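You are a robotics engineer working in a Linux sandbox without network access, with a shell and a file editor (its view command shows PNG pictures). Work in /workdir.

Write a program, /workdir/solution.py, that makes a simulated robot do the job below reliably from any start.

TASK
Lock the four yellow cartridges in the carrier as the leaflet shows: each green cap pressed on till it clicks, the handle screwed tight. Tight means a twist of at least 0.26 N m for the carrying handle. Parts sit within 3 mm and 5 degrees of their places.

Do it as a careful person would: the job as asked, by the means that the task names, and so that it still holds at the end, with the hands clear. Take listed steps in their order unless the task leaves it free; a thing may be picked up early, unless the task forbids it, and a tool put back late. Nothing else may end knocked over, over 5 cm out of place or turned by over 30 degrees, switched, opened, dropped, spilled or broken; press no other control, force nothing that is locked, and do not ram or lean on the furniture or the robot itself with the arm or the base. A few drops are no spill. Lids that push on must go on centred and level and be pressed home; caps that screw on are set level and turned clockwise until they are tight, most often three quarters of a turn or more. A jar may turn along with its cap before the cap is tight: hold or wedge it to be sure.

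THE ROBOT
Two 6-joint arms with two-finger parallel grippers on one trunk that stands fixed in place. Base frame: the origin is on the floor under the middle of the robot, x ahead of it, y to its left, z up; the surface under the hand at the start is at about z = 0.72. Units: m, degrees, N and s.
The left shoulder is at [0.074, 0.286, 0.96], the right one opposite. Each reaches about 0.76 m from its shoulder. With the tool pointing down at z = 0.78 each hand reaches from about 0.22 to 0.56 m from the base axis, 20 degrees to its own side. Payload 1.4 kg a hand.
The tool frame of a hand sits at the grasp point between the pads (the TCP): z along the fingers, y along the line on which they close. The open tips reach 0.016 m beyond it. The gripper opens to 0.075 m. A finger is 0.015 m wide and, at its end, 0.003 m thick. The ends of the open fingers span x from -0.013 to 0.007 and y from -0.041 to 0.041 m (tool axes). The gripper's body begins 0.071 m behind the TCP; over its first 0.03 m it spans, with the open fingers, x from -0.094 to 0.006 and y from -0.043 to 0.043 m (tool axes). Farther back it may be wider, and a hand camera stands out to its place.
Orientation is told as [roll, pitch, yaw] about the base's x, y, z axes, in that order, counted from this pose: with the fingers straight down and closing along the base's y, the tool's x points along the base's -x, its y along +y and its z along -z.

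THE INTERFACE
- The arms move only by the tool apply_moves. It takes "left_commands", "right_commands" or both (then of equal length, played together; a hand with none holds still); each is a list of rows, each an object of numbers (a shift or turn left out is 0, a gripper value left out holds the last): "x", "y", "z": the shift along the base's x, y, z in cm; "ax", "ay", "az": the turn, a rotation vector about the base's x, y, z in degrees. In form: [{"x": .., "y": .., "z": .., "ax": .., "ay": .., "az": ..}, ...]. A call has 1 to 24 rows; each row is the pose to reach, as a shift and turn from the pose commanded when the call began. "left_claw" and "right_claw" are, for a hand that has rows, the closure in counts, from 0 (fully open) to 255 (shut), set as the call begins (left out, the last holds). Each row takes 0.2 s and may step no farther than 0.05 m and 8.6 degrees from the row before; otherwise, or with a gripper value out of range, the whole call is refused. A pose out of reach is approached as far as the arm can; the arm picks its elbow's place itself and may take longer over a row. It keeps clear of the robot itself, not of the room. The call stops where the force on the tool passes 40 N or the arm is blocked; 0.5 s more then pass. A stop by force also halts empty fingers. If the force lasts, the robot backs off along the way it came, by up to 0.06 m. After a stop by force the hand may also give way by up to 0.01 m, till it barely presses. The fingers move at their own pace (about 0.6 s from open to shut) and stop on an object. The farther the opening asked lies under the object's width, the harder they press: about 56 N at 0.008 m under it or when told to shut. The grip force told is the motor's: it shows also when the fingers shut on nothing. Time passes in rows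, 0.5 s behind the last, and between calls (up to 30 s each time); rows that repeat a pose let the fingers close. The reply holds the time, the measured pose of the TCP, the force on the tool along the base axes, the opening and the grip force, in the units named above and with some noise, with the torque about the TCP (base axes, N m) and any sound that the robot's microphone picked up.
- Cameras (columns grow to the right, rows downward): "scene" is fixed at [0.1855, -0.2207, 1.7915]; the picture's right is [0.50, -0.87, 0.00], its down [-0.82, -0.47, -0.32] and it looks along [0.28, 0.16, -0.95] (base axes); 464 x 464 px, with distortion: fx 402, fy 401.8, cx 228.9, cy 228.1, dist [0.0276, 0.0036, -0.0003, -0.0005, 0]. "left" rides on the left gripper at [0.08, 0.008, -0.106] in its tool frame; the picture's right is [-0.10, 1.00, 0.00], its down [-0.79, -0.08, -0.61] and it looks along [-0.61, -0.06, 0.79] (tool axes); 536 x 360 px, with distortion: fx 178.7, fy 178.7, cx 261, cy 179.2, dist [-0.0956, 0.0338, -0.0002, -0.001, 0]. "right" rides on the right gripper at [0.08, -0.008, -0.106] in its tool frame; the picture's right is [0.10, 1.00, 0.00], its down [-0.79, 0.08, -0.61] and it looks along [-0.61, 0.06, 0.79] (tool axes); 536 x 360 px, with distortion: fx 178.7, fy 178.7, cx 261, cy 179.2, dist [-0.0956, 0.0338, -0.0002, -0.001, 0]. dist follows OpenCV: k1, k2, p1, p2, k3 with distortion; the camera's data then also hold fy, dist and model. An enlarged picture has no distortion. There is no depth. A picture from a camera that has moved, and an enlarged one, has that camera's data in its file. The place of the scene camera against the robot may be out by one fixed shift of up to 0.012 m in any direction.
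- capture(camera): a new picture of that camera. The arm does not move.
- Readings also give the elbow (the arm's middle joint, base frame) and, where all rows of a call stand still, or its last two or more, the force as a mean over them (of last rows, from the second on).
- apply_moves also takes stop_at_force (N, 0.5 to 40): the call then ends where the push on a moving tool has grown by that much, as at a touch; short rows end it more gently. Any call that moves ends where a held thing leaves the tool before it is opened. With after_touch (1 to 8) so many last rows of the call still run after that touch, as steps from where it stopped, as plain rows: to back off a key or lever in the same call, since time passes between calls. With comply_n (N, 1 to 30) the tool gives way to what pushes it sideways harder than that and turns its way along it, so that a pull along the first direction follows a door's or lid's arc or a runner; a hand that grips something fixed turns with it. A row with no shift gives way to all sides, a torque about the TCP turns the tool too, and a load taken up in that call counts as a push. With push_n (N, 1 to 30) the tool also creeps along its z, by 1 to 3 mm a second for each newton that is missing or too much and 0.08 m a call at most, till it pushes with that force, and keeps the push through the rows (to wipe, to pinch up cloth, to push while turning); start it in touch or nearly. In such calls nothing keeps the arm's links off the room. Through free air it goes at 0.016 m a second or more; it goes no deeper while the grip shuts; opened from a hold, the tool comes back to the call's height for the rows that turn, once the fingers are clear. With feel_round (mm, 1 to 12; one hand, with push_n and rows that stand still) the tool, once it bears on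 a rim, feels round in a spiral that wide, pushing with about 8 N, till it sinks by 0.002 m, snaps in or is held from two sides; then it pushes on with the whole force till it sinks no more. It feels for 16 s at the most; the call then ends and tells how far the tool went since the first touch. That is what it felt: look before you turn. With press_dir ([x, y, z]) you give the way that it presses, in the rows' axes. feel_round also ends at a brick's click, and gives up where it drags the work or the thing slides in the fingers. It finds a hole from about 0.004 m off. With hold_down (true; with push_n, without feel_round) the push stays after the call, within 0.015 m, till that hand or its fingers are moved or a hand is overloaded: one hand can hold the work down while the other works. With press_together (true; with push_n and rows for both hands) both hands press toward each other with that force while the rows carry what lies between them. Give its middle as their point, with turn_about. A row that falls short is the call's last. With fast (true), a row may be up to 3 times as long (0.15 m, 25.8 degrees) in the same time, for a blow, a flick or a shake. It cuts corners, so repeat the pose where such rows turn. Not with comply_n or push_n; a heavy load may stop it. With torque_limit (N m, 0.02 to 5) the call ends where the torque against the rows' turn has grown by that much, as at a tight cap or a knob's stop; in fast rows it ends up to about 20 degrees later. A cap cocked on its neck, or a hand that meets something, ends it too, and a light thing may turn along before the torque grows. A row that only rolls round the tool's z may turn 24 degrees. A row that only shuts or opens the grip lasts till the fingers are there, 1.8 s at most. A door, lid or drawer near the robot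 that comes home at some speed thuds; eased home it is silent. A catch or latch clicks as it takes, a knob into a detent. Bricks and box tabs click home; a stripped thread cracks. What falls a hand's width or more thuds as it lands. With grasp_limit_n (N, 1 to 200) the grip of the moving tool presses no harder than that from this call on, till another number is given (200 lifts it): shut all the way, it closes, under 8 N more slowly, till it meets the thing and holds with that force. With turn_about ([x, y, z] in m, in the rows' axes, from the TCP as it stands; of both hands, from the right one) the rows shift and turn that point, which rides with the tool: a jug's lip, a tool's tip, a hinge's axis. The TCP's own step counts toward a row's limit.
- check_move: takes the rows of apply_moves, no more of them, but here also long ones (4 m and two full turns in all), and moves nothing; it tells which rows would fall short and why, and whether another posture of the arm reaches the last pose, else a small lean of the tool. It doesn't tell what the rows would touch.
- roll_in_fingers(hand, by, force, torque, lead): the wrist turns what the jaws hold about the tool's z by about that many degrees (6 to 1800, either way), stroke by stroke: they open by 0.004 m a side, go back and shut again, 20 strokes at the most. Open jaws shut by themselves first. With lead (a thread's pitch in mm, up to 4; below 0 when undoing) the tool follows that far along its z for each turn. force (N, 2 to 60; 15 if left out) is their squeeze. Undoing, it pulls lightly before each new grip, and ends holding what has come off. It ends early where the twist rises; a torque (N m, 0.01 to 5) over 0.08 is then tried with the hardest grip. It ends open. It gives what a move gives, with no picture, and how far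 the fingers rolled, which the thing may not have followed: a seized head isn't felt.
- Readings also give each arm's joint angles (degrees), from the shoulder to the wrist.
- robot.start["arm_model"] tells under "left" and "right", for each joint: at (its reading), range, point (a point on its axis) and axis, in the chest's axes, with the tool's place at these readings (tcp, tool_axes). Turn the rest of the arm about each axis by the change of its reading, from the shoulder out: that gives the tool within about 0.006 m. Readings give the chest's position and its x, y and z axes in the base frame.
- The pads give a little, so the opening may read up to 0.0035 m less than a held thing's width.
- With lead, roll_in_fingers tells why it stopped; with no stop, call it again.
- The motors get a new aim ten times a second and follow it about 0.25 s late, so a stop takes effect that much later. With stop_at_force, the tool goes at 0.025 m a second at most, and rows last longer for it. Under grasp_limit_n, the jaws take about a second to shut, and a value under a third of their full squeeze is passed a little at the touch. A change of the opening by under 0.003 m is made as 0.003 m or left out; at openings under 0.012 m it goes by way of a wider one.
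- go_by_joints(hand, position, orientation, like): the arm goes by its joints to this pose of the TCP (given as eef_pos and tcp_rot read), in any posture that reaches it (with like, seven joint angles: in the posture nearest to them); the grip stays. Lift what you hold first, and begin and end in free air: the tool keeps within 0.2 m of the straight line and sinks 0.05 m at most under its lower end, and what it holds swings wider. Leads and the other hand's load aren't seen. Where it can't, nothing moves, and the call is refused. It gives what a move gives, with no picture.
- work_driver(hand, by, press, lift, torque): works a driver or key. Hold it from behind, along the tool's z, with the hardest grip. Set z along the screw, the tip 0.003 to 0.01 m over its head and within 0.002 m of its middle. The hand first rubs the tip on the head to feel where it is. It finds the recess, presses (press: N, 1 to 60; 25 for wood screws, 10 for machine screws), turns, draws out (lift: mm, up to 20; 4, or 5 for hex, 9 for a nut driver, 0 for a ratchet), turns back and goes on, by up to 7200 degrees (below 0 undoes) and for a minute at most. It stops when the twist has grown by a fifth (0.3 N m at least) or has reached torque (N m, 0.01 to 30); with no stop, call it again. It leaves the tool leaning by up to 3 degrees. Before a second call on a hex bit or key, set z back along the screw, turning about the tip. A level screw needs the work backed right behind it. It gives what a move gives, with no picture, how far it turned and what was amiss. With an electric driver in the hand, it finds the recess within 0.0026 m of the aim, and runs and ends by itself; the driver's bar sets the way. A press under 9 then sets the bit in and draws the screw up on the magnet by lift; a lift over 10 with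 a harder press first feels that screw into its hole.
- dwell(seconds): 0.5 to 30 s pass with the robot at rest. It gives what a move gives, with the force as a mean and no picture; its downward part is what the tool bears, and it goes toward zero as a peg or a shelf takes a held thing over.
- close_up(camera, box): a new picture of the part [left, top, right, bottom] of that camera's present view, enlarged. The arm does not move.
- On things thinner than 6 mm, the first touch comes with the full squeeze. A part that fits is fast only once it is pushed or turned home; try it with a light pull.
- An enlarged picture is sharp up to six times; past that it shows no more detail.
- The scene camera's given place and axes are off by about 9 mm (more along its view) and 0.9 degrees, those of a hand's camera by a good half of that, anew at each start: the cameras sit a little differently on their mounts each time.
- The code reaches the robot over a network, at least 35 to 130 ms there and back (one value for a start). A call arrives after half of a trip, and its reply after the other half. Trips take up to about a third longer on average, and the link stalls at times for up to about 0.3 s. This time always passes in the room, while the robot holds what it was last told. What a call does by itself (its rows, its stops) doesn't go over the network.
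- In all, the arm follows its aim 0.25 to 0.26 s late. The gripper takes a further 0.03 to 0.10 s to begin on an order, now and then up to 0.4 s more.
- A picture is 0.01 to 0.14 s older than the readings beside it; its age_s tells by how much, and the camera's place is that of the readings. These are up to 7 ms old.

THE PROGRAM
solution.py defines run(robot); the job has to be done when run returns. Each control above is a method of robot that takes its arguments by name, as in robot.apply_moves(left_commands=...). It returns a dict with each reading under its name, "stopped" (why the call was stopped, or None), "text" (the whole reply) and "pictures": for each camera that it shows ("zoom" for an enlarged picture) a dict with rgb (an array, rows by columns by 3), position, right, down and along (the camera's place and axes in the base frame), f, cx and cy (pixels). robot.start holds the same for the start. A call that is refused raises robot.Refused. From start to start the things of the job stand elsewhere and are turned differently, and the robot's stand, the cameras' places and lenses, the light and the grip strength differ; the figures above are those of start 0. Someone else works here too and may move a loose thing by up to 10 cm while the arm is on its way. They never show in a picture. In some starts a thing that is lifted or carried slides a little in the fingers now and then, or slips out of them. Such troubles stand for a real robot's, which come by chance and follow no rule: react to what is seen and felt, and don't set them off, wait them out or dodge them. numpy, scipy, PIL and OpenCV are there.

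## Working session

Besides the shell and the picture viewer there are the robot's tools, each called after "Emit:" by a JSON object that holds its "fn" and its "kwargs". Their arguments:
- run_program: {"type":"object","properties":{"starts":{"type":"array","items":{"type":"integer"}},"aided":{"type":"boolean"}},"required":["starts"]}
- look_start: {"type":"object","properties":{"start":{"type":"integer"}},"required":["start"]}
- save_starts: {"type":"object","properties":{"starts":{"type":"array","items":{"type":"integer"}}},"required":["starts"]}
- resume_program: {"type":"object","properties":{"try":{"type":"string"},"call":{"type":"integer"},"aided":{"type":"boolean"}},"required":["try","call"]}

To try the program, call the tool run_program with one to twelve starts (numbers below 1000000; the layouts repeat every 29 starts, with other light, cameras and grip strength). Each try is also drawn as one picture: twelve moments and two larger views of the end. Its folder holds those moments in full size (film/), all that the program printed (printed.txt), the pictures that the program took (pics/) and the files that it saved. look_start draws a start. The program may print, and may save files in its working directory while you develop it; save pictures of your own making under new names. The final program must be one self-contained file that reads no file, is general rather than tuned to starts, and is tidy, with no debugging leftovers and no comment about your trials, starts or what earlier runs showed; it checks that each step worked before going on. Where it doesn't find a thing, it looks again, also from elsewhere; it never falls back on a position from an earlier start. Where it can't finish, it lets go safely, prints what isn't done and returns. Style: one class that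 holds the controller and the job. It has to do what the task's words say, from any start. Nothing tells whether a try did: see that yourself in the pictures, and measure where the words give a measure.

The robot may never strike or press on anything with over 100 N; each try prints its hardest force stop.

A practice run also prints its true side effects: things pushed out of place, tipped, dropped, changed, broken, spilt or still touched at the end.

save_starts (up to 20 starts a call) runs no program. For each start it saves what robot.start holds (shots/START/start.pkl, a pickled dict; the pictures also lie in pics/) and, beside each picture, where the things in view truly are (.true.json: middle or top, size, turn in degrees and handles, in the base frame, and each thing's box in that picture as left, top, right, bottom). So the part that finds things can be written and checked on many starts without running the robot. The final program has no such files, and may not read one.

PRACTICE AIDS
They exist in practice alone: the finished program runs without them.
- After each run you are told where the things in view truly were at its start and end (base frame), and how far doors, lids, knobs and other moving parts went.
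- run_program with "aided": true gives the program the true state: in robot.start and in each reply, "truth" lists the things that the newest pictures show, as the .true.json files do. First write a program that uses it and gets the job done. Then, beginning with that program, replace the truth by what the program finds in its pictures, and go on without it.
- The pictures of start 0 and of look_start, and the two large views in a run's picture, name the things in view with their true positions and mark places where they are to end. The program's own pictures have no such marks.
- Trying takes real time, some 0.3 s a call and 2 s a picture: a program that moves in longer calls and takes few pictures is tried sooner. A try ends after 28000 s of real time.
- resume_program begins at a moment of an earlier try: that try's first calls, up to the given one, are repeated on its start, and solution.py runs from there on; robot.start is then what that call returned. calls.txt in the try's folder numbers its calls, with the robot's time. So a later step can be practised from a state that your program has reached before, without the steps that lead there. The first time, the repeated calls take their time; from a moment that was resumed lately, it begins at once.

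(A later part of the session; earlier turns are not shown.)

```bash
cd /workdir/my; pkill -f dry.py; ls; wc -l src/*; cat src/10_head* src/20_parts*
```

```text
__pycache__
a.png
b.png
ba.py
build.py
c.png
cams.py
cams5.pkl
cams8.pkl
colours.pkl
dev.py
dim.json
dim2.json
dims.py
dry.py
err.py
err2.py
job.py
kin0.py
lib.py
mont.py
ortho.py
pick_survey.py
run_all.py
sfm.py
sm.sh
src
src_v1
sub.py
t_col.py
t_col2.py
t_crop.py
t_find.py
t_h.py
t_h2.py
t_leaf.py
t_plan.py
t_plat.py
t_stiff.py
t_stroke.py
t_why.py
t_wire.py
vis.py
  185 src/10_head.py
  151 src/20_parts.py
  235 src/30_vision.py
  227 src/40_core.py
  165 src/50_find.py
  167 src/60_move.py
  248 src/70_hands.py
  276 src/80_job.py
 1654 total
"""Lock four gas cartridges in their carrier: cartridges, yoke plate, stem caps, carrying handle.

The hand cameras match the outlines of the parts. One Kalman filter takes these matches and
keeps both the poses of the parts and the errors of the arms, so that all moves are planned in
true poses. Lengths are in metres and angles in radians; tables of dimensions are in millimetres.
"""
from functools import lru_cache
from itertools import product
from types import SimpleNamespace as Record

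import cv2
import numpy as np
from numpy.linalg import inv, norm
from scipy.sparse.csgraph import dijkstra
from scipy.spatial import ConvexHull
from scipy.spatial.distance import cdist
from scipy.spatial.transform import Rotation

MM = 1e-3
DEG = np.pi / 180
X, Y, Z = range(3)
EYE = np.eye(4)
UP = np.array([0.0, 0.0, 1.0])


# ---------------------------------------------------------------- poses

def frame(place, axes=np.eye(3)):
    """Pose matrix; this and the other pose helpers also take stacks."""
    place = np.asarray(place, float)
    pose = np.zeros(np.broadcast_shapes(place.shape[:-1], axes.shape[:-2]) + (4, 4))
    pose[..., :3, :3], pose[..., :3, 3], pose[..., 3, 3] = axes, place, 1
    return pose


def shift(x=0.0, y=0.0, z=0.0):
    return frame(np.stack(np.broadcast_arrays(x, y, z), -1))


def turn(axis, angle):
    pose = np.zeros(np.shape(angle) + (4, 4)) + EYE
    a, b = (axis + 1) % 3, (axis + 2) % 3
    pose[..., a, a] = pose[..., b, b] = np.cos(angle)
    pose[..., b, a], pose[..., a, b] = np.sin(angle), -np.sin(angle)
    return pose


def twist(step):
    """Pose for a step given as rotation vector and shift."""
    return frame(step[..., 3:], Rotation.from_rotvec(step[..., :3]).as_matrix())


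def untwist(pose):
    return np.concatenate([Rotation.from_matrix(pose[..., :3, :3]).as_rotvec(), pose[..., :3, 3]], -1)


def adjoint(pose):
    """Matrix that rewrites a small step of this frame as a step of its parent frame."""
    axes = pose[:3, :3]
    return np.block([[axes, 0 * axes], [np.cross(pose[:3, 3], axes.T).T, axes]])


def apply(pose, points):
    return points @ np.swapaxes(pose[..., :3, :3], -1, -2) + pose[..., None, :3, 3]


def between(start, end, shares):
    """Poses on the straight way from start to end."""
    return start @ twist(np.multiply.outer(shares, untwist(inv(start) @ end)))


def lean(pose):
    """Angle between the z axis of a pose and the vertical."""
    return np.arccos(np.clip(pose[..., 2, 2], -1, 1))


def heading(pose):
    return np.arctan2(pose[..., 1, 0], pose[..., 0, 0])


def pointing(yaw, tilt):
    """Tool axes with the fingers tilted from straight down toward the heading yaw."""
    return turn(Z, yaw) @ turn(Y, np.pi - tilt)


def bearing(tool):
    """The heading toward which the fingers are tilted."""
    return np.arctan2(-tool[0, 1], tool[1, 1])


def ramp(value, low, high):
    return np.clip((value - low) / (high - low), 0, 1)


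# ---------------------------------------------------------------- the arms

SIDES = {"left": 1, "right": -1}
JOINTS = [((0, 0, 0), Z), ((0.02, 0, 0), Y), ((0, 0, 0.264), Y),
          ((0.245, 0, 0.06), Y), ((0.074, 0, 0), Z), ((0, 0, 0), X)]
FLANGE = shift(0.1663, 0, -0.044) @ turn(Y, 90 * DEG)
JOINT_LOW = np.array([-110, -70, -54, -84, -82, -113]) * DEG
JOINT_HIGH = np.array([110, 112, 80, 84, 82, 113]) * DEG
JOINT_LEVERS = np.array([0.45, 0.45, 0.4, 0.25, 0.2, 0.12])
LINK_MASSES = [(1, (0, 0, 0.13), 1.47), (2, (0.12, 0, 0.054), 0.98), (3, (0.05, 0, 0), 0.47),
               (4, (0, 0, 0), 0.4), (6, (-0.044, 0, -0.09), 0.6)]
JOINT_STIFFNESS = np.array([80, 80, 80, 10, 10, 10])
FULL_OPENING = 75 * MM
PARKED = np.array([0, -20, 10, 75, 0, 0]) * DEG
OUTLOOKS = np.array([[-35, 15, -5, 70, 30, 30], [-55, 0, 20, 60, 40, 105], [-5, 20, -15, 75, 15, 90],
                     [-35, 20, -10, 60, -45, 10], [-25, 35, -30, 75, -40, -100]]) * DEG  # for the left arm

# What is unknown about an arm: joint offsets, joint softness (per N m), the seats of the
# shoulder and of the camera, and a small wander of the tool that fades as the arm moves.
OFFSETS, SOFTNESS, SHOULDER, MOUNT, WANDER = (slice(i, i + 6) for i in range(0, 30, 6))
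ERROR_MEAN = np.r_[np.zeros(6), np.array([0, 0.04, 0.07, 0.25, 0.7, 0.7]) * DEG, np.zeros(18)]
ERROR_SPREAD = np.r_[np.array([0.3, 1, 1, 2.5, 2.5, 2.5, 0.01, 0.03, 0.04, 0.2, 0.4, 0.4]) * DEG,
                     np.repeat([0.3 * DEG, 7 * MM, 0.45 * DEG, 4 * MM, 0.15 * DEG, 0.6 * MM], 3)]


def link_poses(joints):
    """Poses of the six links and the tool in the shoulder's frame."""
    pose, poses = EYE, []
    for i, (offset, axis) in enumerate(JOINTS):
        pose = pose @ frame(offset) @ turn(axis, joints[..., i])
        poses.append(pose)
    return np.stack(poses + [pose @ FLANGE], -3)


def joints_for(tool):
    """Joint angles that put the tool at a pose in the shoulder's frame; a straight elbow if too far."""
    wrist = tool @ inv(FLANGE)
    swing = np.arctan2(wrist[..., 1, 3], wrist[..., 0, 3])
    wrist = turn(Z, -swing) @ wrist
    pitch = np.arctan2(-wrist[..., 2, 0], wrist[..., 0, 0])
    out = wrist[..., 0, 3] - 0.02 - 0.074 * np.cos(pitch)
    up = wrist[..., 2, 3] + 0.074 * np.sin(pitch)
    upper, fore, span = 0.264, np.hypot(0.245, 0.06), np.hypot(out, up)
    rise = np.arctan2(out, up) - np.arccos(np.clip((upper ** 2 + span ** 2 - fore ** 2) / (2 * upper * span), -1, 1))
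    dip = np.arctan2(upper * np.cos(rise) - up, out - upper * np.sin(rise)) + np.arctan2(0.06, 0.245)
    return np.stack([swing, rise, dip - rise, pitch - dip, np.arcsin(np.clip(wrist[..., 1, 0], -1, 1)),
                     np.arctan2(-wrist[..., 1, 2], wrist[..., 1, 1])], -1)


def joint_room(joints):
    """Angle by which the joints keep within their ranges."""
    return np.minimum(joints - JOINT_LOW, JOINT_HIGH - joints).min(-1)


def weight_torques(joints, masses):
    """Torques on the joints from masses, each given as link, place on the link and mass."""
    links = link_poses(joints)
    axes = np.stack([links[..., i, :3, axis] for i, (_, axis) in enumerate(JOINTS)], -2)
    torques = 0
    for link, place, mass in masses:
        lever = apply(links[..., link, :, :], np.array([place])) - links[..., :6, :3, 3]
        moment = lever[..., 0] * axes[..., 1] - lever[..., 1] * axes[..., 0]
        torques = torques + 9.81 * mass * moment * (np.arange(6) <= link)
    return torques


@lru_cache(maxsize=64)
def arm_lumps(side, opening):
    """The convex lumps of an arm, from the shoulder out: each a link and balls (x, y, z, radius) that cover it."""
    finger = []
    for z in (14.5, 10, 5, 0, -6, -13, -21, -30, -40, -52):
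        radius = np.interp(z, [-55, -15, 16], [11, 3, 1.5])
        back = np.interp(z - radius, [-60, -40, 16], [-94, -50, -6])
        across = np.linspace(back + radius, 6 - radius, 2 if z > 2 else 3 if z > -25 else 4)
        finger += [(x, opening / MM / 2 + radius, z, radius) for x in across]
    lumps = [(1, [(0, 0, z, 45) for z in (90, 150, 210, 264)]),
             (2, [(x, 0, 60, 38) for x in (20, 75, 130, 185, 245)]),
             (3, [(35, 0, 30, 38), (74, 0, 60, 36), (74, 0, 15, 36)]),
             (6, [(89, 8 * side, -118, 21)] + [(x, 4 * side, -120, 9) for x in (0, 20, 40, 60)]),
             (6, [(-44, 0, z, 31) for z in (-100, -130, -160)]),
             (6, [(x, y, -75, 13) for x in (-84, -64, -44, -24, -4) for y in (-30, -10, 10, 30)]),
             (6, finger), (6, np.multiply(finger, [1, -1, 1, 1]))]
    return [(link, np.array(balls, float) * MM) for link, balls in lumps]


def wrap(balls, pose=EYE):
    """Convex hull of balls: its corners and its planes."""
    ways = np.array(list(product((-1, 1), repeat=3))) * 0.75
    hull = ConvexHull(apply(pose, (balls[:, None, :3] + (balls[:, None, 3:] + MM) * ways).reshape(-1, 3)))
    return hull.points[hull.vertices], hull.equations


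# ---------------------------------------------------------------- the parts

OTHER, BLUE, GREEN, YELLOW, BLACK, STEEL = range(6)
TABLE_TOP, BOARD_TOP = 0.72, 0.735
BOARD_MIDDLE, BOARD_HALF = np.array([-0.02, 0]), np.array([0.165, 0.44])  # seen from the carrier
POCKETS = np.array([[40, -40], [40, 40], [-40, -40], [-40, 40]]) * MM


def lathe(profile, paint, at=EYE, smooth=()):
    """Solid of revolution from (radius, height) corners; the smooth corners show no edge."""
    profile = np.array(profile, float) * MM
    return Record(profile=profile, paint=np.broadcast_to(paint, len(profile) - 1), at=at, smooth=smooth)


def plate(half, corner, thickness, hole=0):
    """Square plate with round corners and perhaps a hole over each pocket."""
    return Record(profile=None, half=half * MM, corner=corner * MM, top=thickness * MM, hole=hole * MM, at=EYE)


def block(half_x, half_y, low, high, corner=0, at=EYE):
    """Obstacle: a box whose upright edges are rounded."""
    return Record(half=np.array([half_x, half_y, (high - low) / 2]) * MM, corner=corner * MM,
                  at=at @ shift(z=(low + high) / 2 * MM))


def drum(radius, low, high, at=EYE):
    return block(radius, radius, low, high, radius, at)


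def block_distance(box, points):
    """Signed distance from a block of points given in its own frame."""
    over = np.abs(points) - box.half
    x, y, z = over[..., 0] + box.corner, over[..., 1] + box.corner, over[..., 2]
    side = np.hypot(np.maximum(x, 0), np.maximum(y, 0)) + np.minimum(np.maximum(x, y), 0) - box.corner
    return np.hypot(np.maximum(side, 0), np.maximum(z, 0)) + np.minimum(np.maximum(side, z), 0)


def block_skin(box):
    """Points spread over the surface of a block."""
    grid = np.array(list(product(*(np.linspace(-1, 1, max(2, int(2 * half / 0.02) + 2)) for half in box.half))))
    points = grid[np.abs(grid).max(1) == 1] * box.half
    core = np.clip(points[:, :2], box.corner - box.half[:2], box.half[:2] - box.corner)
    out = points[:, :2] - core
    points[:, :2] = core + out * np.minimum(1, box.corner / (norm(out, axis=1, keepdims=True) + 1e-9))
    return apply(box.at, points)


def part(name, colour, middle, mass, solids, blocks, rests):
    """A kind of part; rests are its stable poses over a point of a flat top, the usual one first."""
    return Record(name=name, colour=colour, middle=np.array([0, 0, middle * MM]), mass=mass, solids=solids,
                  blocks=blocks, rests=rests, skin=np.vstack([block_skin(box) for box in blocks]))


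def lying(height, tilt, middle):
    return shift(z=height * MM) @ turn(X, tilt * DEG) @ shift(z=-middle * MM)


BAR = shift(z=40.5 * MM) @ turn(Y, 90 * DEG)
CARRIER = part(
    "carrier", BLUE, 20, 0.5,
    [plate(82.3, 30, 7.4), lathe([(9, 7.4), (9, 180), (3.8, 180), (3.8, 216), (0, 216)], STEEL)]
    + [lathe([(38.6, 7.4), (38.6, 28.8), (35.5, 28.8), (33.9, 26.3), (33.9, 7.4)], BLUE, shift(*at), smooth=(2,))
       for at in POCKETS],
    [block(81, 81, 0, 30, 35), drum(9, 0, 180), drum(4.5, 180, 216)], [EYE])
CARTRIDGE = part(
    "cartridge", YELLOW, 85, 0.39,
    [lathe([(0, 0), (33, 0), (33, 3), (32.55, 3), (32.55, 158.6), (33.2, 158.6), (33.2, 163), (29, 165), (24, 173),
            (16, 178), (19.5, 180), (16.5, 182), (5.5, 182), (5.5, 184), (2, 184), (2, 191), (0, 191)],
           [STEEL] * 3 + [YELLOW] + [STEEL] * 12)],
    [drum(33, 0, 166), drum(21, 166, 182), drum(4, 182, 191)], [EYE, lying(33, 90, 85)])
YOKE = part(
    "yoke plate", BLUE, 6, 0.12,
    [plate(75, 14, 4, 24.4), lathe([(14.9, 4), (14.9, 26), (4.5, 26), (4.5, 0)], BLUE)],
    [block(75, 75, 0, 4, 13), drum(15, 4, 26)], [shift(z=10 * MM)])
CAP = part(
    "cap", GREEN, 9, 0.005,
    [lathe([(0, 0), (12.4, 0), (12.4, 1), (10.9, 16.4), (0, 16.4)], GREEN, smooth=(2,))],
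    [drum(12.4, 0, 17)], [EYE, lying(16.8, 180, 0), lying(11.7, 95, 8)])
HANDLE = part(
    "handle", BLACK, 25, 0.04,
    [lathe([(0, 0), (16, 0), (16, 14.3), (10.7, 14.3), (10.7, 36), (0, 36)], BLACK),
     lathe([(0, -29), (7.2, -29), (8.7, -27.5), (8.7, 27.5), (7.2, 29), (0, 29)], BLACK, BAR)],
    [drum(16, 0, 14), drum(11, 14, 40), drum(8.5, -29, 29, BAR)], [lying(12.6, 103, 25), EYE])


ASIDES = np.array([radius * turn(Z, angle * DEG)[:2, 0] for radius, angles in
                   ((0, [0]), (1, [180, 60, 300, 120, 240, 0]), (1.8, [150, 210, 90, 270, 30, 330])) for angle in angles])
YAWS = turn(Z, np.arange(36) * 10 * DEG)


def grasp_at(height, tilt, slide):
    """Pose of a tool that closes along a part's x axis, at a height, with that spot a slide beyond the TCP."""
    return shift(z=height * MM) @ turn(Z, 90 * DEG) @ pointing(0, tilt * DEG) @ shift(z=-slide * MM)


def opening_for(width):
    return min(width + 22 * MM, FULL_OPENING)


def holds(kind, approach, period, choices):
    """Give a part its grasps, each a width, a height, a tilt, a slide and a cost. It looks alike every period of YAWS."""
    kind.approach, kind.period = approach * MM, period
    kind.yaws = np.arange(len(YAWS)) % (period if kind is HANDLE else 1) == 0
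    kept = []
    for width, *place, cost in choices:
        grasp = grasp_at(*place)
        balls = np.vstack([balls for _, balls in arm_lumps(1, opening_for(width * MM))[3:]])
        balls[:, 1] -= np.where(balls[:, 2] > -0.06, np.sign(balls[:, 1]), 0) * (opening_for(width * MM) - width * MM) / 2
        gaps = np.min([block_distance(box, apply(inv(box.at) @ grasp, balls[:, :3])) for box in kind.blocks], 0)
        if (gaps - balls[:, 3] > np.where(balls[:, 2] > -0.06, -1, 7) * MM).all():
            kept.append((grasp, width * MM, cost))
    kind.grasps, kind.widths, kind.costs = map(np.array, zip(*kept))


holds(CARTRIDGE, 85, 1, [(65, height, tilt, 0, abs(height - 142) / 60 + min(abs(tilt - 25) / 70, 1) ** 2)
                         for height in (148, 138, 120, 100, 85, 65, 45, 30) for tilt in range(-150, 151, 10)
                         if height > 110 and -50 <= tilt <= 100 or 70 < height < 110 or height < 70 and tilt > 110])
holds(YOKE, 55, 9, [(30, 17, tilt, slide, (tilt / 60) ** 2 + slide / 20) for slide in (5, 8) for tilt in range(-20, 51, 5)])
holds(CAP, 55, 1, [(23, 13, tilt, 11, (tilt / 40) ** 2) for tilt in range(-70, 71, 5)]
      + [(23, 9, tilt, 12, 2) for tilt in range(-175, 181, 5) if abs(tilt) > 35])
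holds(HANDLE, 60, 18, [(width, height, tilt, slide, (tilt / 90) ** 2 + slide / 10)
                       for width, height, slide in ((58, 40.5, 7), (58, 40.5, 12), (58, 40.5, 14), (32, 7, 10))
                       for tilt in range(-170, 171, 10)])



def seats(kind, places, height, hover, entry, within, spacing, cant=0):
    """Give a part its seats on the carrier, and the heights over them at which it hovers, first touches and sits.

    The spacing is that of its tries; with a cant it is put in leaning outward, so that its rim finds the hole.
    """
    kind.seats = [shift(*place, height * MM) for place in places]
    kind.hover, kind.entry, kind.within, kind.spacing = np.array([hover, entry, within, spacing]) * MM
    kind.cant = cant * DEG


seats(CARTRIDGE, POCKETS, 7.4, 40, 26, 6, 1.5, cant=5)
seats(YOKE, [(0, 0)], 180, 48, 37, 3, 1.5)
seats(CAP, POCKETS, 189, 24, 11, 4.5, 1.5)
seats(HANDLE, [(0, 0)], 211, 17, 5, 2.5, 1.2)
NUDGES = np.array([[-1.5, 0], [2.5, 0], [-3, 0], [1, 2.5], [1, -2.5], [4, 0]]) * MM  # outward and sideways
LIFT = shift(z=0.03)
SURROUNDINGS = [block(1000, 1000, -100, -15), block(*BOARD_HALF / MM, -15, 0),  # table and board
                block(8, 87, 0, 12, at=shift(-0.019, -0.335)), block(8, 87, 0, 12, at=shift(0.119, -0.335)),  # rails
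                block(100, 270, -20, 290, at=shift(0.185, -0.22) @ turn(Y, 20 * DEG) @ shift(0.1)),  # leaflet
                block(600, 50, 0, 2000, at=shift(y=-0.545))]  # wall
LEAFLET = (CARTRIDGE, YOKE, CAP, HANDLE)
MOST_SETBACKS = 14
THREAD_PITCH, THREAD_LENGTH = 1.25 * MM, 5 * MM
SNUG_TORQUE, TIGHT_TORQUE = 0.35, 0.6  # N m; well over the 0.26 asked for, as the joints' friction blurs them
```

```bash
cd /workdir/my; cat src/60_move*
```

```text
    # ------------------------------------------------------------ keeping clear

    def obstacles(self, skip=()):
        blocks = self.body + self.furniture + [box for thing in self.lost for box in thing.zone]
        for thing in self.things:
            if thing not in skip and thing.on not in self.arms:
                pose = self.pose(thing)
                blocks += [Record(half=box.half, corner=box.corner, at=pose @ box.at) for box in thing.kind.blocks]
        return blocks

    def clearance(self, arm, joints, blocks, opening=None, laden=False, other=None):
        """Least gap to the blocks, the other arm and the arm itself for each row of joint angles."""
        points, radii = self.balls(arm, joints, opening)
        beside, beside_radii = self.balls(self.other(arm), other)
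        own = np.full(len(joints), np.inf)
        if laden and arm.held:
            skin = apply(self.true_links(arm, joints)[:, 6] @ arm.held.pose, arm.held.kind.skin)
            points, radii = np.concatenate([points, skin], 1), np.r_[radii, np.zeros(skin.shape[1])]
        few = np.flatnonzero((radii > 0.02) | (np.arange(len(radii)) % 4 == 0))
        gaps = cdist(points[:, few].reshape(-1, 3), beside[::2]) - beside_radii[::2]
        own = np.minimum(own, (gaps.min(1).reshape(len(joints), -1) - radii[few]).min(1) - 0.03)
        hand = few[few >= 12]
        gaps = norm(points[:, hand, None] - points[:, None, :4], axis=3).min(2) - radii[hand] - radii[0]
        least = np.minimum(np.minimum(own, gaps.min(1)), 0.06)
        x, y, z = (np.ascontiguousarray(points[..., i]) for i in range(3))
        for box in blocks:
            low, high = (box.at[:3, 3] + way * (np.abs(box.at[:3, :3]) @ box.half + 0.09) for way in (-1, 1))
            row, ball = np.nonzero((z < high[2]) & (x > low[0]) & (x < high[0]) & (y > low[1]) & (y < high[1]))
            if len(row):
                np.minimum.at(least, row, block_distance(box, apply(inv(box.at), points[row, ball])) - radii[ball])
        return least

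    def room(self, arm, joints):
        return joint_room(joints - arm.errors[OFFSETS])

    def route(self, arm, goal, spread):
        """Corners in joint space of a free way to the goal, by a lazy search over random poses on the way."""
        blocks, ends = self.obstacles(), np.array([self.true_joints(arm), goal])
        end_gaps = self.clearance(arm, ends, blocks, laden=True)

        def roomy(joints):
            away = norm((joints[:, None] - ends) * JOINT_LEVERS, axis=2)
            wanted = np.minimum((end_gaps - 2 * MM + 0.08 * away).min(1), 0.02 / spread ** 0.5)
            return self.clearance(arm, joints, blocks, laden=True) > wanted

        def free(start, end):
            return roomy(np.linspace(start, end, int(norm((end - start) * JOINT_LEVERS) / 0.012) + 3)[1:-1]).all()

        if free(*ends):
            return ends
        random, count = np.random.default_rng(spread), 400 * spread
        stops = between(*self.true_links(arm, ends)[:, 6], np.clip(random.uniform(-0.3, 1.3, count), 0, 1))
        wobble = random.normal([0, 0, 0, -0.01, 0, 0.03], [0.07, 0.07, 0.25, 0.04, 0.04, 0.025], (count, 6))
        wobble *= random.uniform(0.1, 1.5 + 0.5 * spread, (count, 1))
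        nodes = self.solve(arm, frame(stops[:, :3, 3] + wobble[:, 3:], (twist(wobble) @ stops)[:, :3, :3]))
        nodes = nodes[self.room(arm, nodes) > 0]
        nodes = np.vstack([ends, nodes[roomy(nodes)]])
        lengths = cdist(nodes * JOINT_LEVERS, nodes * JOINT_LEVERS)
        costs, tested = 0.003 + lengths + 15 * lengths ** 2, set()
        for _ in range(60):
            before, way = dijkstra(costs, indices=0, return_predecessors=True)[1], [1]
            if before[1] < 0:
                break
            while way[0]:
                way.insert(0, before[way[0]])
            blocked = [(i, j) for i, j in set(zip(way, way[1:])) - tested if not free(nodes[i], nodes[j])]
            tested.update(zip(way, way[1:]))
            for i, j in blocked:
                costs[i, j] = costs[j, i] = 0
            if not blocked:
                corners = [0]
                while corners[-1] < len(way) - 1:
                    here = corners[-1]
                    corners.append(next(k for k in range(len(way) - 1, here, -1)
                                        if k == here + 1 or free(nodes[way[here]], nodes[way[k]])))
                return nodes[way][corners]
        return None

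    # ------------------------------------------------------------ moving

    def command(self, arm, joints):
        """Poses to command so that the soft joints, under their load, come to these readings."""
        return arm.shoulder @ link_poses(joints - weight_torques(joints, [arm.load]) / JOINT_STIFFNESS)[..., 6, :, :]

    def bear(self, arm, force, place=None):
        """From the next move on, carry a weight at a place in the tool frame; below zero, press down there."""
        arm.load = (6, arm.load[1] if place is None else place, force / 9.81)

    def send(self, arm, joints, touching=False, step=0.048, **options):
        """Move through rows of true joint angles. A hand that touches something may be stopped; gives the reason."""
        joints = joints - arm.errors[OFFSETS] - arm.errors[SOFTNESS] * weight_torques(joints, LINK_MASSES + [arm.load])
        poses, before = [], arm.aim
        for pose in self.command(arm, joints):
            way = untwist(inv(before) @ pose)
            parts = int(max(norm(way[:3]) / (8.2 * DEG), norm(way[3:]) / step)) + 1
            poses += list(between(before, pose, np.arange(1, parts + 1) / parts))
            before = pose
        for poses in np.array_split(np.array(poses), (len(poses) + 23) // 24):
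            shifts = (poses[:, :3, 3] - arm.aim[:3, 3]) * 100
            turns = untwist(poses @ inv(arm.aim))[:, :3] / DEG
            rows = [dict(zip(("x", "y", "z", "ax", "ay", "az"), row)) for row in np.c_[shifts, turns].tolist()]
            self.read(self.robot.apply_moves(**{arm.name + "_commands": rows}, **options))
            arm.aim = poses[-1] if touching else self.command(arm, arm.joints)
            stopped = self.reply["stopped"]
            if stopped:
                arm.aim = arm.reading
            self.check_hold(arm)
            if stopped and not touching:
                raise RuntimeError(f"the {arm.name} arm was {stopped}")
            if stopped:
                return stopped
        return None

    def check_hold(self, arm):
        if arm.held and arm.opening < 0.5 * arm.width:
            thing, arm.held = arm.held, None
            self.lose(thing)
            self.bear(arm, 0)
            raise RuntimeError(f"the {thing.kind.name} slipped out of the fingers")

    def fingers(self, arm, opening):
        closure = round(255 * (1 - np.clip(opening / FULL_OPENING, 0, 1)))
        self.read(self.robot.apply_moves(**{arm.name + "_commands": [{"x": 0.0}], arm.name + "_claw": closure}))

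    def glide(self, arm, goal, step=0.015, **options):
        """Go straight to a true pose of the tool."""
        start = self.tool(arm)
        way = untwist(inv(start) @ goal)
        rows = int(max(norm(way[3:]), 0.25 * norm(way[:3])) / step) + 1
        return self.send(arm, self.solve(arm, between(start, goal, np.arange(1, rows + 1) / rows)), step=1.5 * step, **options)

    def settle(self, arm, goal, way=UP, within=0.7 * MM):
        """Work the tool against the joints' friction onto the line through a pose along a way."""
        for _ in range(4):
            miss = goal[:3, 3] - self.tool(arm)[:3, 3]
            if norm(np.cross(miss, way)) < within and abs(miss @ way) < 3 * within:
                break
            self.glide(arm, between(self.tool(arm), goal, 0.8))

    def travel(self, arm, goal):
        """Go to true joint angles on a free way, more slowly where it is narrow. False if there is none."""
        for spread in (1, 2, 4):
            corners = self.route(arm, goal, spread)
            if corners is not None:
                break
        else:
            return False
        line = np.vstack([np.linspace(a, b, int(norm((b - a) * JOINT_LEVERS) / 0.008) + 2)[1:]
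                          for a, b in zip(corners, corners[1:])])
        line = np.vstack([corners[0], line])
        tools = self.true_links(arm, line)[:, 6]
        steps = untwist(inv(tools[:-1]) @ tools[1:])
        lengths = np.maximum(norm(steps[:, 3:], axis=1), 0.33 * norm(steps[:, :3], axis=1))
        from_end = np.minimum(np.cumsum(lengths), np.cumsum(lengths[::-1])[::-1])
        gaps = self.clearance(arm, line[1:], self.obstacles(), laden=True)
        pace = np.clip(np.minimum(0.008 + 0.8 * gaps, 0.012 + 0.7 * from_end), 0.008, 0.035 if arm.held else 0.045)
        clock = np.r_[0, np.cumsum(lengths / pace)]
        ticks = np.linspace(0, clock[-1], int(clock[-1]) + 2)[1:]
        self.send(arm, np.column_stack([np.interp(ticks, clock, angles) for angles in line.T]))
        return True

    def reach(self, arm, tool):
        return self.room(arm, self.solve(arm, tool)) > -3 * DEG and self.travel(arm, self.solve(arm, tool))

    def park(self, arm):
        return np.abs(arm.joints - PARKED).max() < 4 * DEG or self.travel(arm, self.true_joints(arm) - arm.joints + PARKED)
```

```bash
cd /workdir/my; cat src/70_hands*
```

```text
    # ------------------------------------------------------------ looking again

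    def review(self, view):
        """Learn from a view. Loose things that it plainly doesn't show at their places are sought in it anew."""
        self.absorb(view, self.things)
        for thing in list(self.things):
            if thing.on is None and thing is not self.carrier and thing.match is not None and thing.match < 0.15 and thing.shown > 15:
                self.note("gone", thing)
                self.lose(thing)
        self.find_all([view])

    def look(self, arm, *things):
        """Look with a hand camera, and once more enlarged at the given things."""
        views = [self.picture(arm)]
        self.review(views[0])
        things = [thing for thing in things if thing in self.things]
        if things:
            to_camera = inv(self.tool(arm) @ arm.view.mount @ twist(arm.errors[MOUNT]))
            points = np.vstack([apply(to_camera @ self.pose(thing), thing.kind.skin) for thing in things])
            pixels = project(arm.view, points).clip(0, arm.view.image.shape[1::-1])
            size = np.array(arm.view.image.shape[1::-1])
            share = np.clip(((np.ptp(pixels, axis=0) + 24) / size).max(), 0.55 * MM * arm.view.focal[0] / points[:, 2].mean() / 2, 1)
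            corner = np.clip((pixels.min(0) + pixels.max(0) - share * size) / 2, 0, (1 - share) * size)
            if share < 0.8:
                earlier = [thing.match for thing in self.things]
                views.append(self.picture(arm, [*corner, *(corner + max(share, 1 / 6) * size)]))
                self.absorb(views[-1], self.things)
                for thing, match in zip(self.things, earlier):
                    thing.match = match if thing.match is None else thing.match
        self.note("look", arm, things, views)

    # ------------------------------------------------------------ choosing grasps

    def effort(self, arm, tools, thing, rise, width, margin=4 * MM):
        """Cost of coming to, rising from and leaving each of these tool poses; infinite where it can't be done."""
        back = thing.kind.approach
        stages = np.stack([tools, rise @ tools, tools @ shift(z=-0.4 * back), tools @ shift(z=-back)], -3)
        joints = self.solve(arm, stages)
        room = self.room(arm, joints).min(-1)
        cost, near = np.full(room.shape, np.inf), room > (margin - 2 * MM) * DEG / MM
        if near.any():
            gaps = self.clearance(arm, joints[near].reshape(-1, 6), self.obstacles([thing]), opening_for(width), other=PARKED)
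            gap = (gaps.reshape(-1, 4) - np.array([0, 2, 2, 5]) * MM).min(1)
            strain = ramp(room[near], 20 * DEG, 0) ** 2 + 0.1 * (joints[near][:, 0, 4:] ** 2).sum(1)
            cost[near] = np.where(gap > margin, strain + 2 * ramp(gap, 18 * MM, 0) ** 2, np.inf)
        return cost

    def efforts(self, thing, place):
        """Table over arms, yaws and grasps of what it costs to hold a thing at a place."""
        kind = thing.kind
        tools = place.pose @ YAWS[:, None] @ kind.grasps
        usable = (kind.yaws | (place.period == 1))[:, None] & (tools[..., 2, 2] < 0.2)
        table = np.full((2,) + usable.shape, np.inf)
        for (row, arm), width in product(zip(table, self.arms), set(kind.widths)):
            some = usable & (kind.widths == width)
            row[some] = self.effort(arm, tools[some], thing, place.rise, width)
        lever = norm((tools[..., :3, 3] - apply(place.pose, kind.middle))[..., :2], axis=-1)
        return table + (kind.mass * lever / 0.01) ** 2

    def resting(self, kind, pose):
        """A place on the board or table. A part may be put there turned by any multiple of the period."""
        return Record(pose=pose, rise=LIFT, period=kind.period, seat=None)

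    def canted(self, kind, seat, aside=(0, 0)):
        """Move that leans a part in its seat outward, and shifts it outward and sideways."""
        pose = self.carrier.pose @ shift(*seat[:3, 3]) @ turn(Z, np.arctan2(seat[1, 3], seat[0, 3]))
        return pose @ shift(*aside) @ turn(Y, kind.cant) @ inv(pose)

    def seating(self, kind, seat):
        """A place on the carrier."""
        return Record(pose=self.carrier.pose @ seat, rise=shift(z=kind.hover) @ self.canted(kind, seat),
                      period=kind.period if kind is YOKE else 1, seat=seat)

    def stops(self, thing):
        """Free places on the board where a thing can be put down to be grasped anew."""
        kind = thing.kind
        blocks = [box for box in self.obstacles([thing]) if box.at[2, 3] + box.half[2] > BOARD_TOP + 5 * MM]
        spots = np.array(list(product(np.arange(0.26, 0.56, 0.02), np.arange(-0.4, 0.45, 0.02), [BOARD_TOP + 0.02])))
        gaps = np.min([block_distance(box, apply(inv(box.at), spots)) for box in blocks], 0)
        reach = norm(np.abs(spots[:, :2]) - [0.06, 0.3], axis=1)
        merit = np.minimum(gaps, 0.13) + np.minimum(self.inside_board(spots[:, :2]), 0.05) - 0.3 * np.abs(reach - 0.36)
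        stops = []
        for _ in range(5):
            spot = spots[merit.argmax()]
            merit[norm(spots - spot, axis=1) < 0.1] = -1
            for rest in kind.rests:
                for yaw in YAWS[:kind.period if lean(rest) % np.pi < DEG else None:3]:
                    pose = shift(*spot[:2], BOARD_TOP) @ yaw @ rest
                    skin = apply(pose, kind.skin)
                    if self.inside_board(spot[:2]) > np.ptp(skin[:, :2], axis=0).max() / 3 + 0.015 and all(
                            block_distance(box, apply(inv(box.at), skin)).min() > 0.015 for box in blocks):
                        stops.append(self.resting(kind, pose))
        return stops

    def plan(self, thing, goals, stops=()):
        """The first leg of the cheapest way to bring a thing to one of the goals, perhaps by way of stops."""
        kind, places = thing.kind, [*goals, *stops]
        costs = np.where(kind.yaws[:, None], kind.costs, np.inf)
        tables = np.array([self.efforts(thing, place) for place in places])
        puts = np.array([np.min([np.roll(table, step, 1) for step in range(0, len(YAWS), place.period)], 0)
                         for table, place in zip(tables, places)])
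        left = np.r_[np.zeros(len(goals)), np.full(len(stops), np.inf)][:, None, None, None]
        for _ in range(3 if stops else 0):
            onward = tables[len(goals):] + costs + (puts + left).min(0)
            left[len(goals):] = 3 + onward.min((1, 2, 3), keepdims=True)
        total = self.efforts(thing, self.resting(kind, self.pose(thing))) + costs + puts + left
        place, arm, yaw, grasp = np.unravel_index(total.argmin(), total.shape)
        return Record(thing=thing, goal=places[place], arm=self.arms[arm], grasp=YAWS[yaw] @ kind.grasps[grasp],
                      width=kind.widths[grasp], cost=total.min())

    # ------------------------------------------------------------ taking and putting

    def sees(self, thing):
        return (thing.match or 0) > 0.45

    def approach(self, arm, thing, grasp, width):
        """Bring the open fingers round a thing, looking at it on the way."""
        kind = thing.kind
        self.park(self.other(arm))
        if abs(arm.opening - opening_for(width)) > 3 * MM:
            self.fingers(arm, opening_for(width))
        if not self.reach(arm, self.pose(thing) @ grasp @ shift(z=-kind.approach)):
            raise RuntimeError(f"no free way to the {kind.name}")
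        planned = self.middle(thing)
        for back in (0.4 * kind.approach, 0):
            if thing.on is None:
                self.doubt(thing, (0, 0, 2), (3, 3, 0))
            self.look(arm, thing)
            if thing.on is None and not self.sees(thing):
                self.lose(thing)
            if thing in self.lost or norm(self.middle(thing) - planned) > 0.012:
                raise RuntimeError(f"the {kind.name} isn't where it was")
            goal = self.pose(thing) @ grasp @ shift(z=-back)
            self.glide(arm, goal, 0.012)
            self.settle(arm, goal, goal[:3, 2], 1.2 * MM)
        self.note("at grasp", arm, thing, goal)

    def take(self, plan):
        """Grasp a thing and lift it."""
        arm, thing = plan.arm, plan.thing
        self.note("plan", plan)
        self.approach(arm, thing, plan.grasp, plan.width)
        origin = self.resting(thing.kind, self.pose(thing))
        off = untwist(inv(self.tool(arm)) @ origin.pose @ plan.grasp) * [0, 1, 0, 1, 0, 1]
        self.fingers(arm, 0)
        if abs(arm.opening + 1.5 * MM - plan.width) > 4 * MM:
            self.draw_back(arm, thing, opening_for(plan.width))
            self.lose(thing)
            raise RuntimeError(f"the fingers missed the {thing.kind.name}")
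        self.believe(thing, arm, twist(off) @ inv(plan.grasp), (0.5, 0.7, 0.5), (0.7, 0.4, 0.7), np.zeros(3))
        arm.held, arm.width, arm.match, arm.origin = thing, plan.width, 0.65, origin
        self.hold_up(arm)
        self.glide(arm, shift(z=0.04) @ self.tool(arm), 0.01)
        self.inspect(arm)

    def inspect(self, arm):
        """See how the held thing sits in the fingers. The worse its outline fits, the farther it may have slid."""
        for scale, enough in ((0.15, 0.8 * arm.match), (1.5, 0.45), (5, 0.45)):
            self.doubt(arm.held, np.array([0.1, 2, 0.1]) * scale, np.array([2, 0.1, 2]) * scale, np.zeros(3))
            self.look(arm, arm.held)
            if (arm.held.match or 0) > enough:
                arm.match = arm.held.match
                break

    def carry(self, arm, goal):
        """Bring the held thing over a goal; gives the turn about the thing's axis that suits the arm there."""
        thing = arm.held
        turns = turn(Z, np.arange(0, 360, 5 if goal.period == 1 else 10 * goal.period) * DEG)
        costs = self.effort(arm, self.over(arm, goal.pose @ turns), thing, goal.rise, arm.width, margin=0)
        for i in np.argsort(costs)[:3]:
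            if np.isfinite(costs[i]) and self.reach(arm, goal.rise @ self.over(arm, goal.pose @ turns[i])):
                self.inspect(arm)
                return turns[i]
        return None

    def over(self, arm, seat, height=0):
        """Pose of the tool that holds its thing at a height over a seat."""
        return shift(z=height) @ seat @ inv(arm.held.pose)

    def height(self, arm, seat):
        return (self.pose(arm.held) - seat)[2, 3]

    def lean_on(self, arm, force):
        """From the next move on, set the held thing's weight down and press it down with a force."""
        self.bear(arm, -force, arm.held.pose[:3, 3])

    def hold_up(self, arm):
        self.bear(arm, 9.81 * arm.held.kind.mass, apply(arm.held.pose, arm.held.kind.middle)[0])

    def descend(self, arm, seat, within):
        """Lower the held thing in short steps, with a light push where it lags. False if it catches."""
        while True:
            before = self.height(arm, seat)
            self.hold_up(arm)
            self.glide(arm, self.over(arm, seat, max(before - 7 * MM, -3 * MM)), 0.003, touching=True)
            self.note("sink", arm, seat)
            if within < self.height(arm, seat) < before - 2 * MM:
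                continue
            self.lean_on(arm, 2.5)
            self.glide(arm, self.over(arm, seat, self.height(arm, seat)), 0.003, touching=True)
            self.note("sunk", arm, seat)
            if not within < self.height(arm, seat) < before - 2.5 * MM:
                return self.height(arm, seat) <= within

    def sink(self, arm, seat):
        """Lower the held thing into a seat on the carrier. Where it catches, lift it and aim a little aside."""
        kind = arm.held.kind
        for aside in ASIDES[:4 if kind.cant else None] * kind.spacing:
            spot = shift(*aside) @ self.carrier.pose @ seat
            spots = [self.canted(kind, seat, nudge) @ spot for nudge in NUDGES] if kind.cant else [spot]
            self.glide(arm, self.over(arm, spots[0], kind.entry + 6 * MM), 0.004)
            self.settle(arm, self.over(arm, spots[0], kind.entry + 4 * MM))
            if any(self.descend(arm, nudged, kind.within + 0.5 * kind.cant * 0.066) for nudged in spots):
                if not kind.cant or self.descend(arm, spot, kind.within):
                    return
            self.hold_up(arm)
            for _ in range(2):
                self.glide(arm, shift(z=kind.hover - self.height(arm, spot)) @ self.tool(arm), 0.005, touching=True)
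            self.doubt(self.carrier, (0, 0, 1), (2, 2, 0))
            self.inspect(arm)
        raise RuntimeError(f"the {kind.name} doesn't go into its seat")

    def draw_back(self, arm, thing, opening):
        tool = self.tool(arm)
        self.fingers(arm, opening)
        self.glide(arm, tool @ shift(z=-thing.kind.approach), 0.012)

    def let_go(self, arm, on, pose):
        """Take the load off the hand, open it and draw back from a thing that should now have a pose on a support."""
        thing = arm.held
        self.bear(arm, 0)
        self.glide(arm, self.tool(arm), 0.008, touching=True)
        arm.held = None
        self.believe(thing, on, pose, (2, 2, 2), (2, 2, 2))
        self.draw_back(arm, thing, arm.width + 0.014)
        self.look(arm, thing)

    def put_down(self, arm, stop):
        """Set the held thing down on the board. False if the arm can't bring it there."""
        thing, spin = arm.held, self.carry(arm, stop)
        if spin is None:
            return False
        self.glide(arm, self.over(arm, stop.pose @ spin, 7 * MM), 0.006)
        self.descend(arm, stop.pose @ spin, -3 * MM)
        self.let_go(arm, None, stop.pose @ spin)
        if not self.sees(thing):
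            self.lose(thing)
        return True
```

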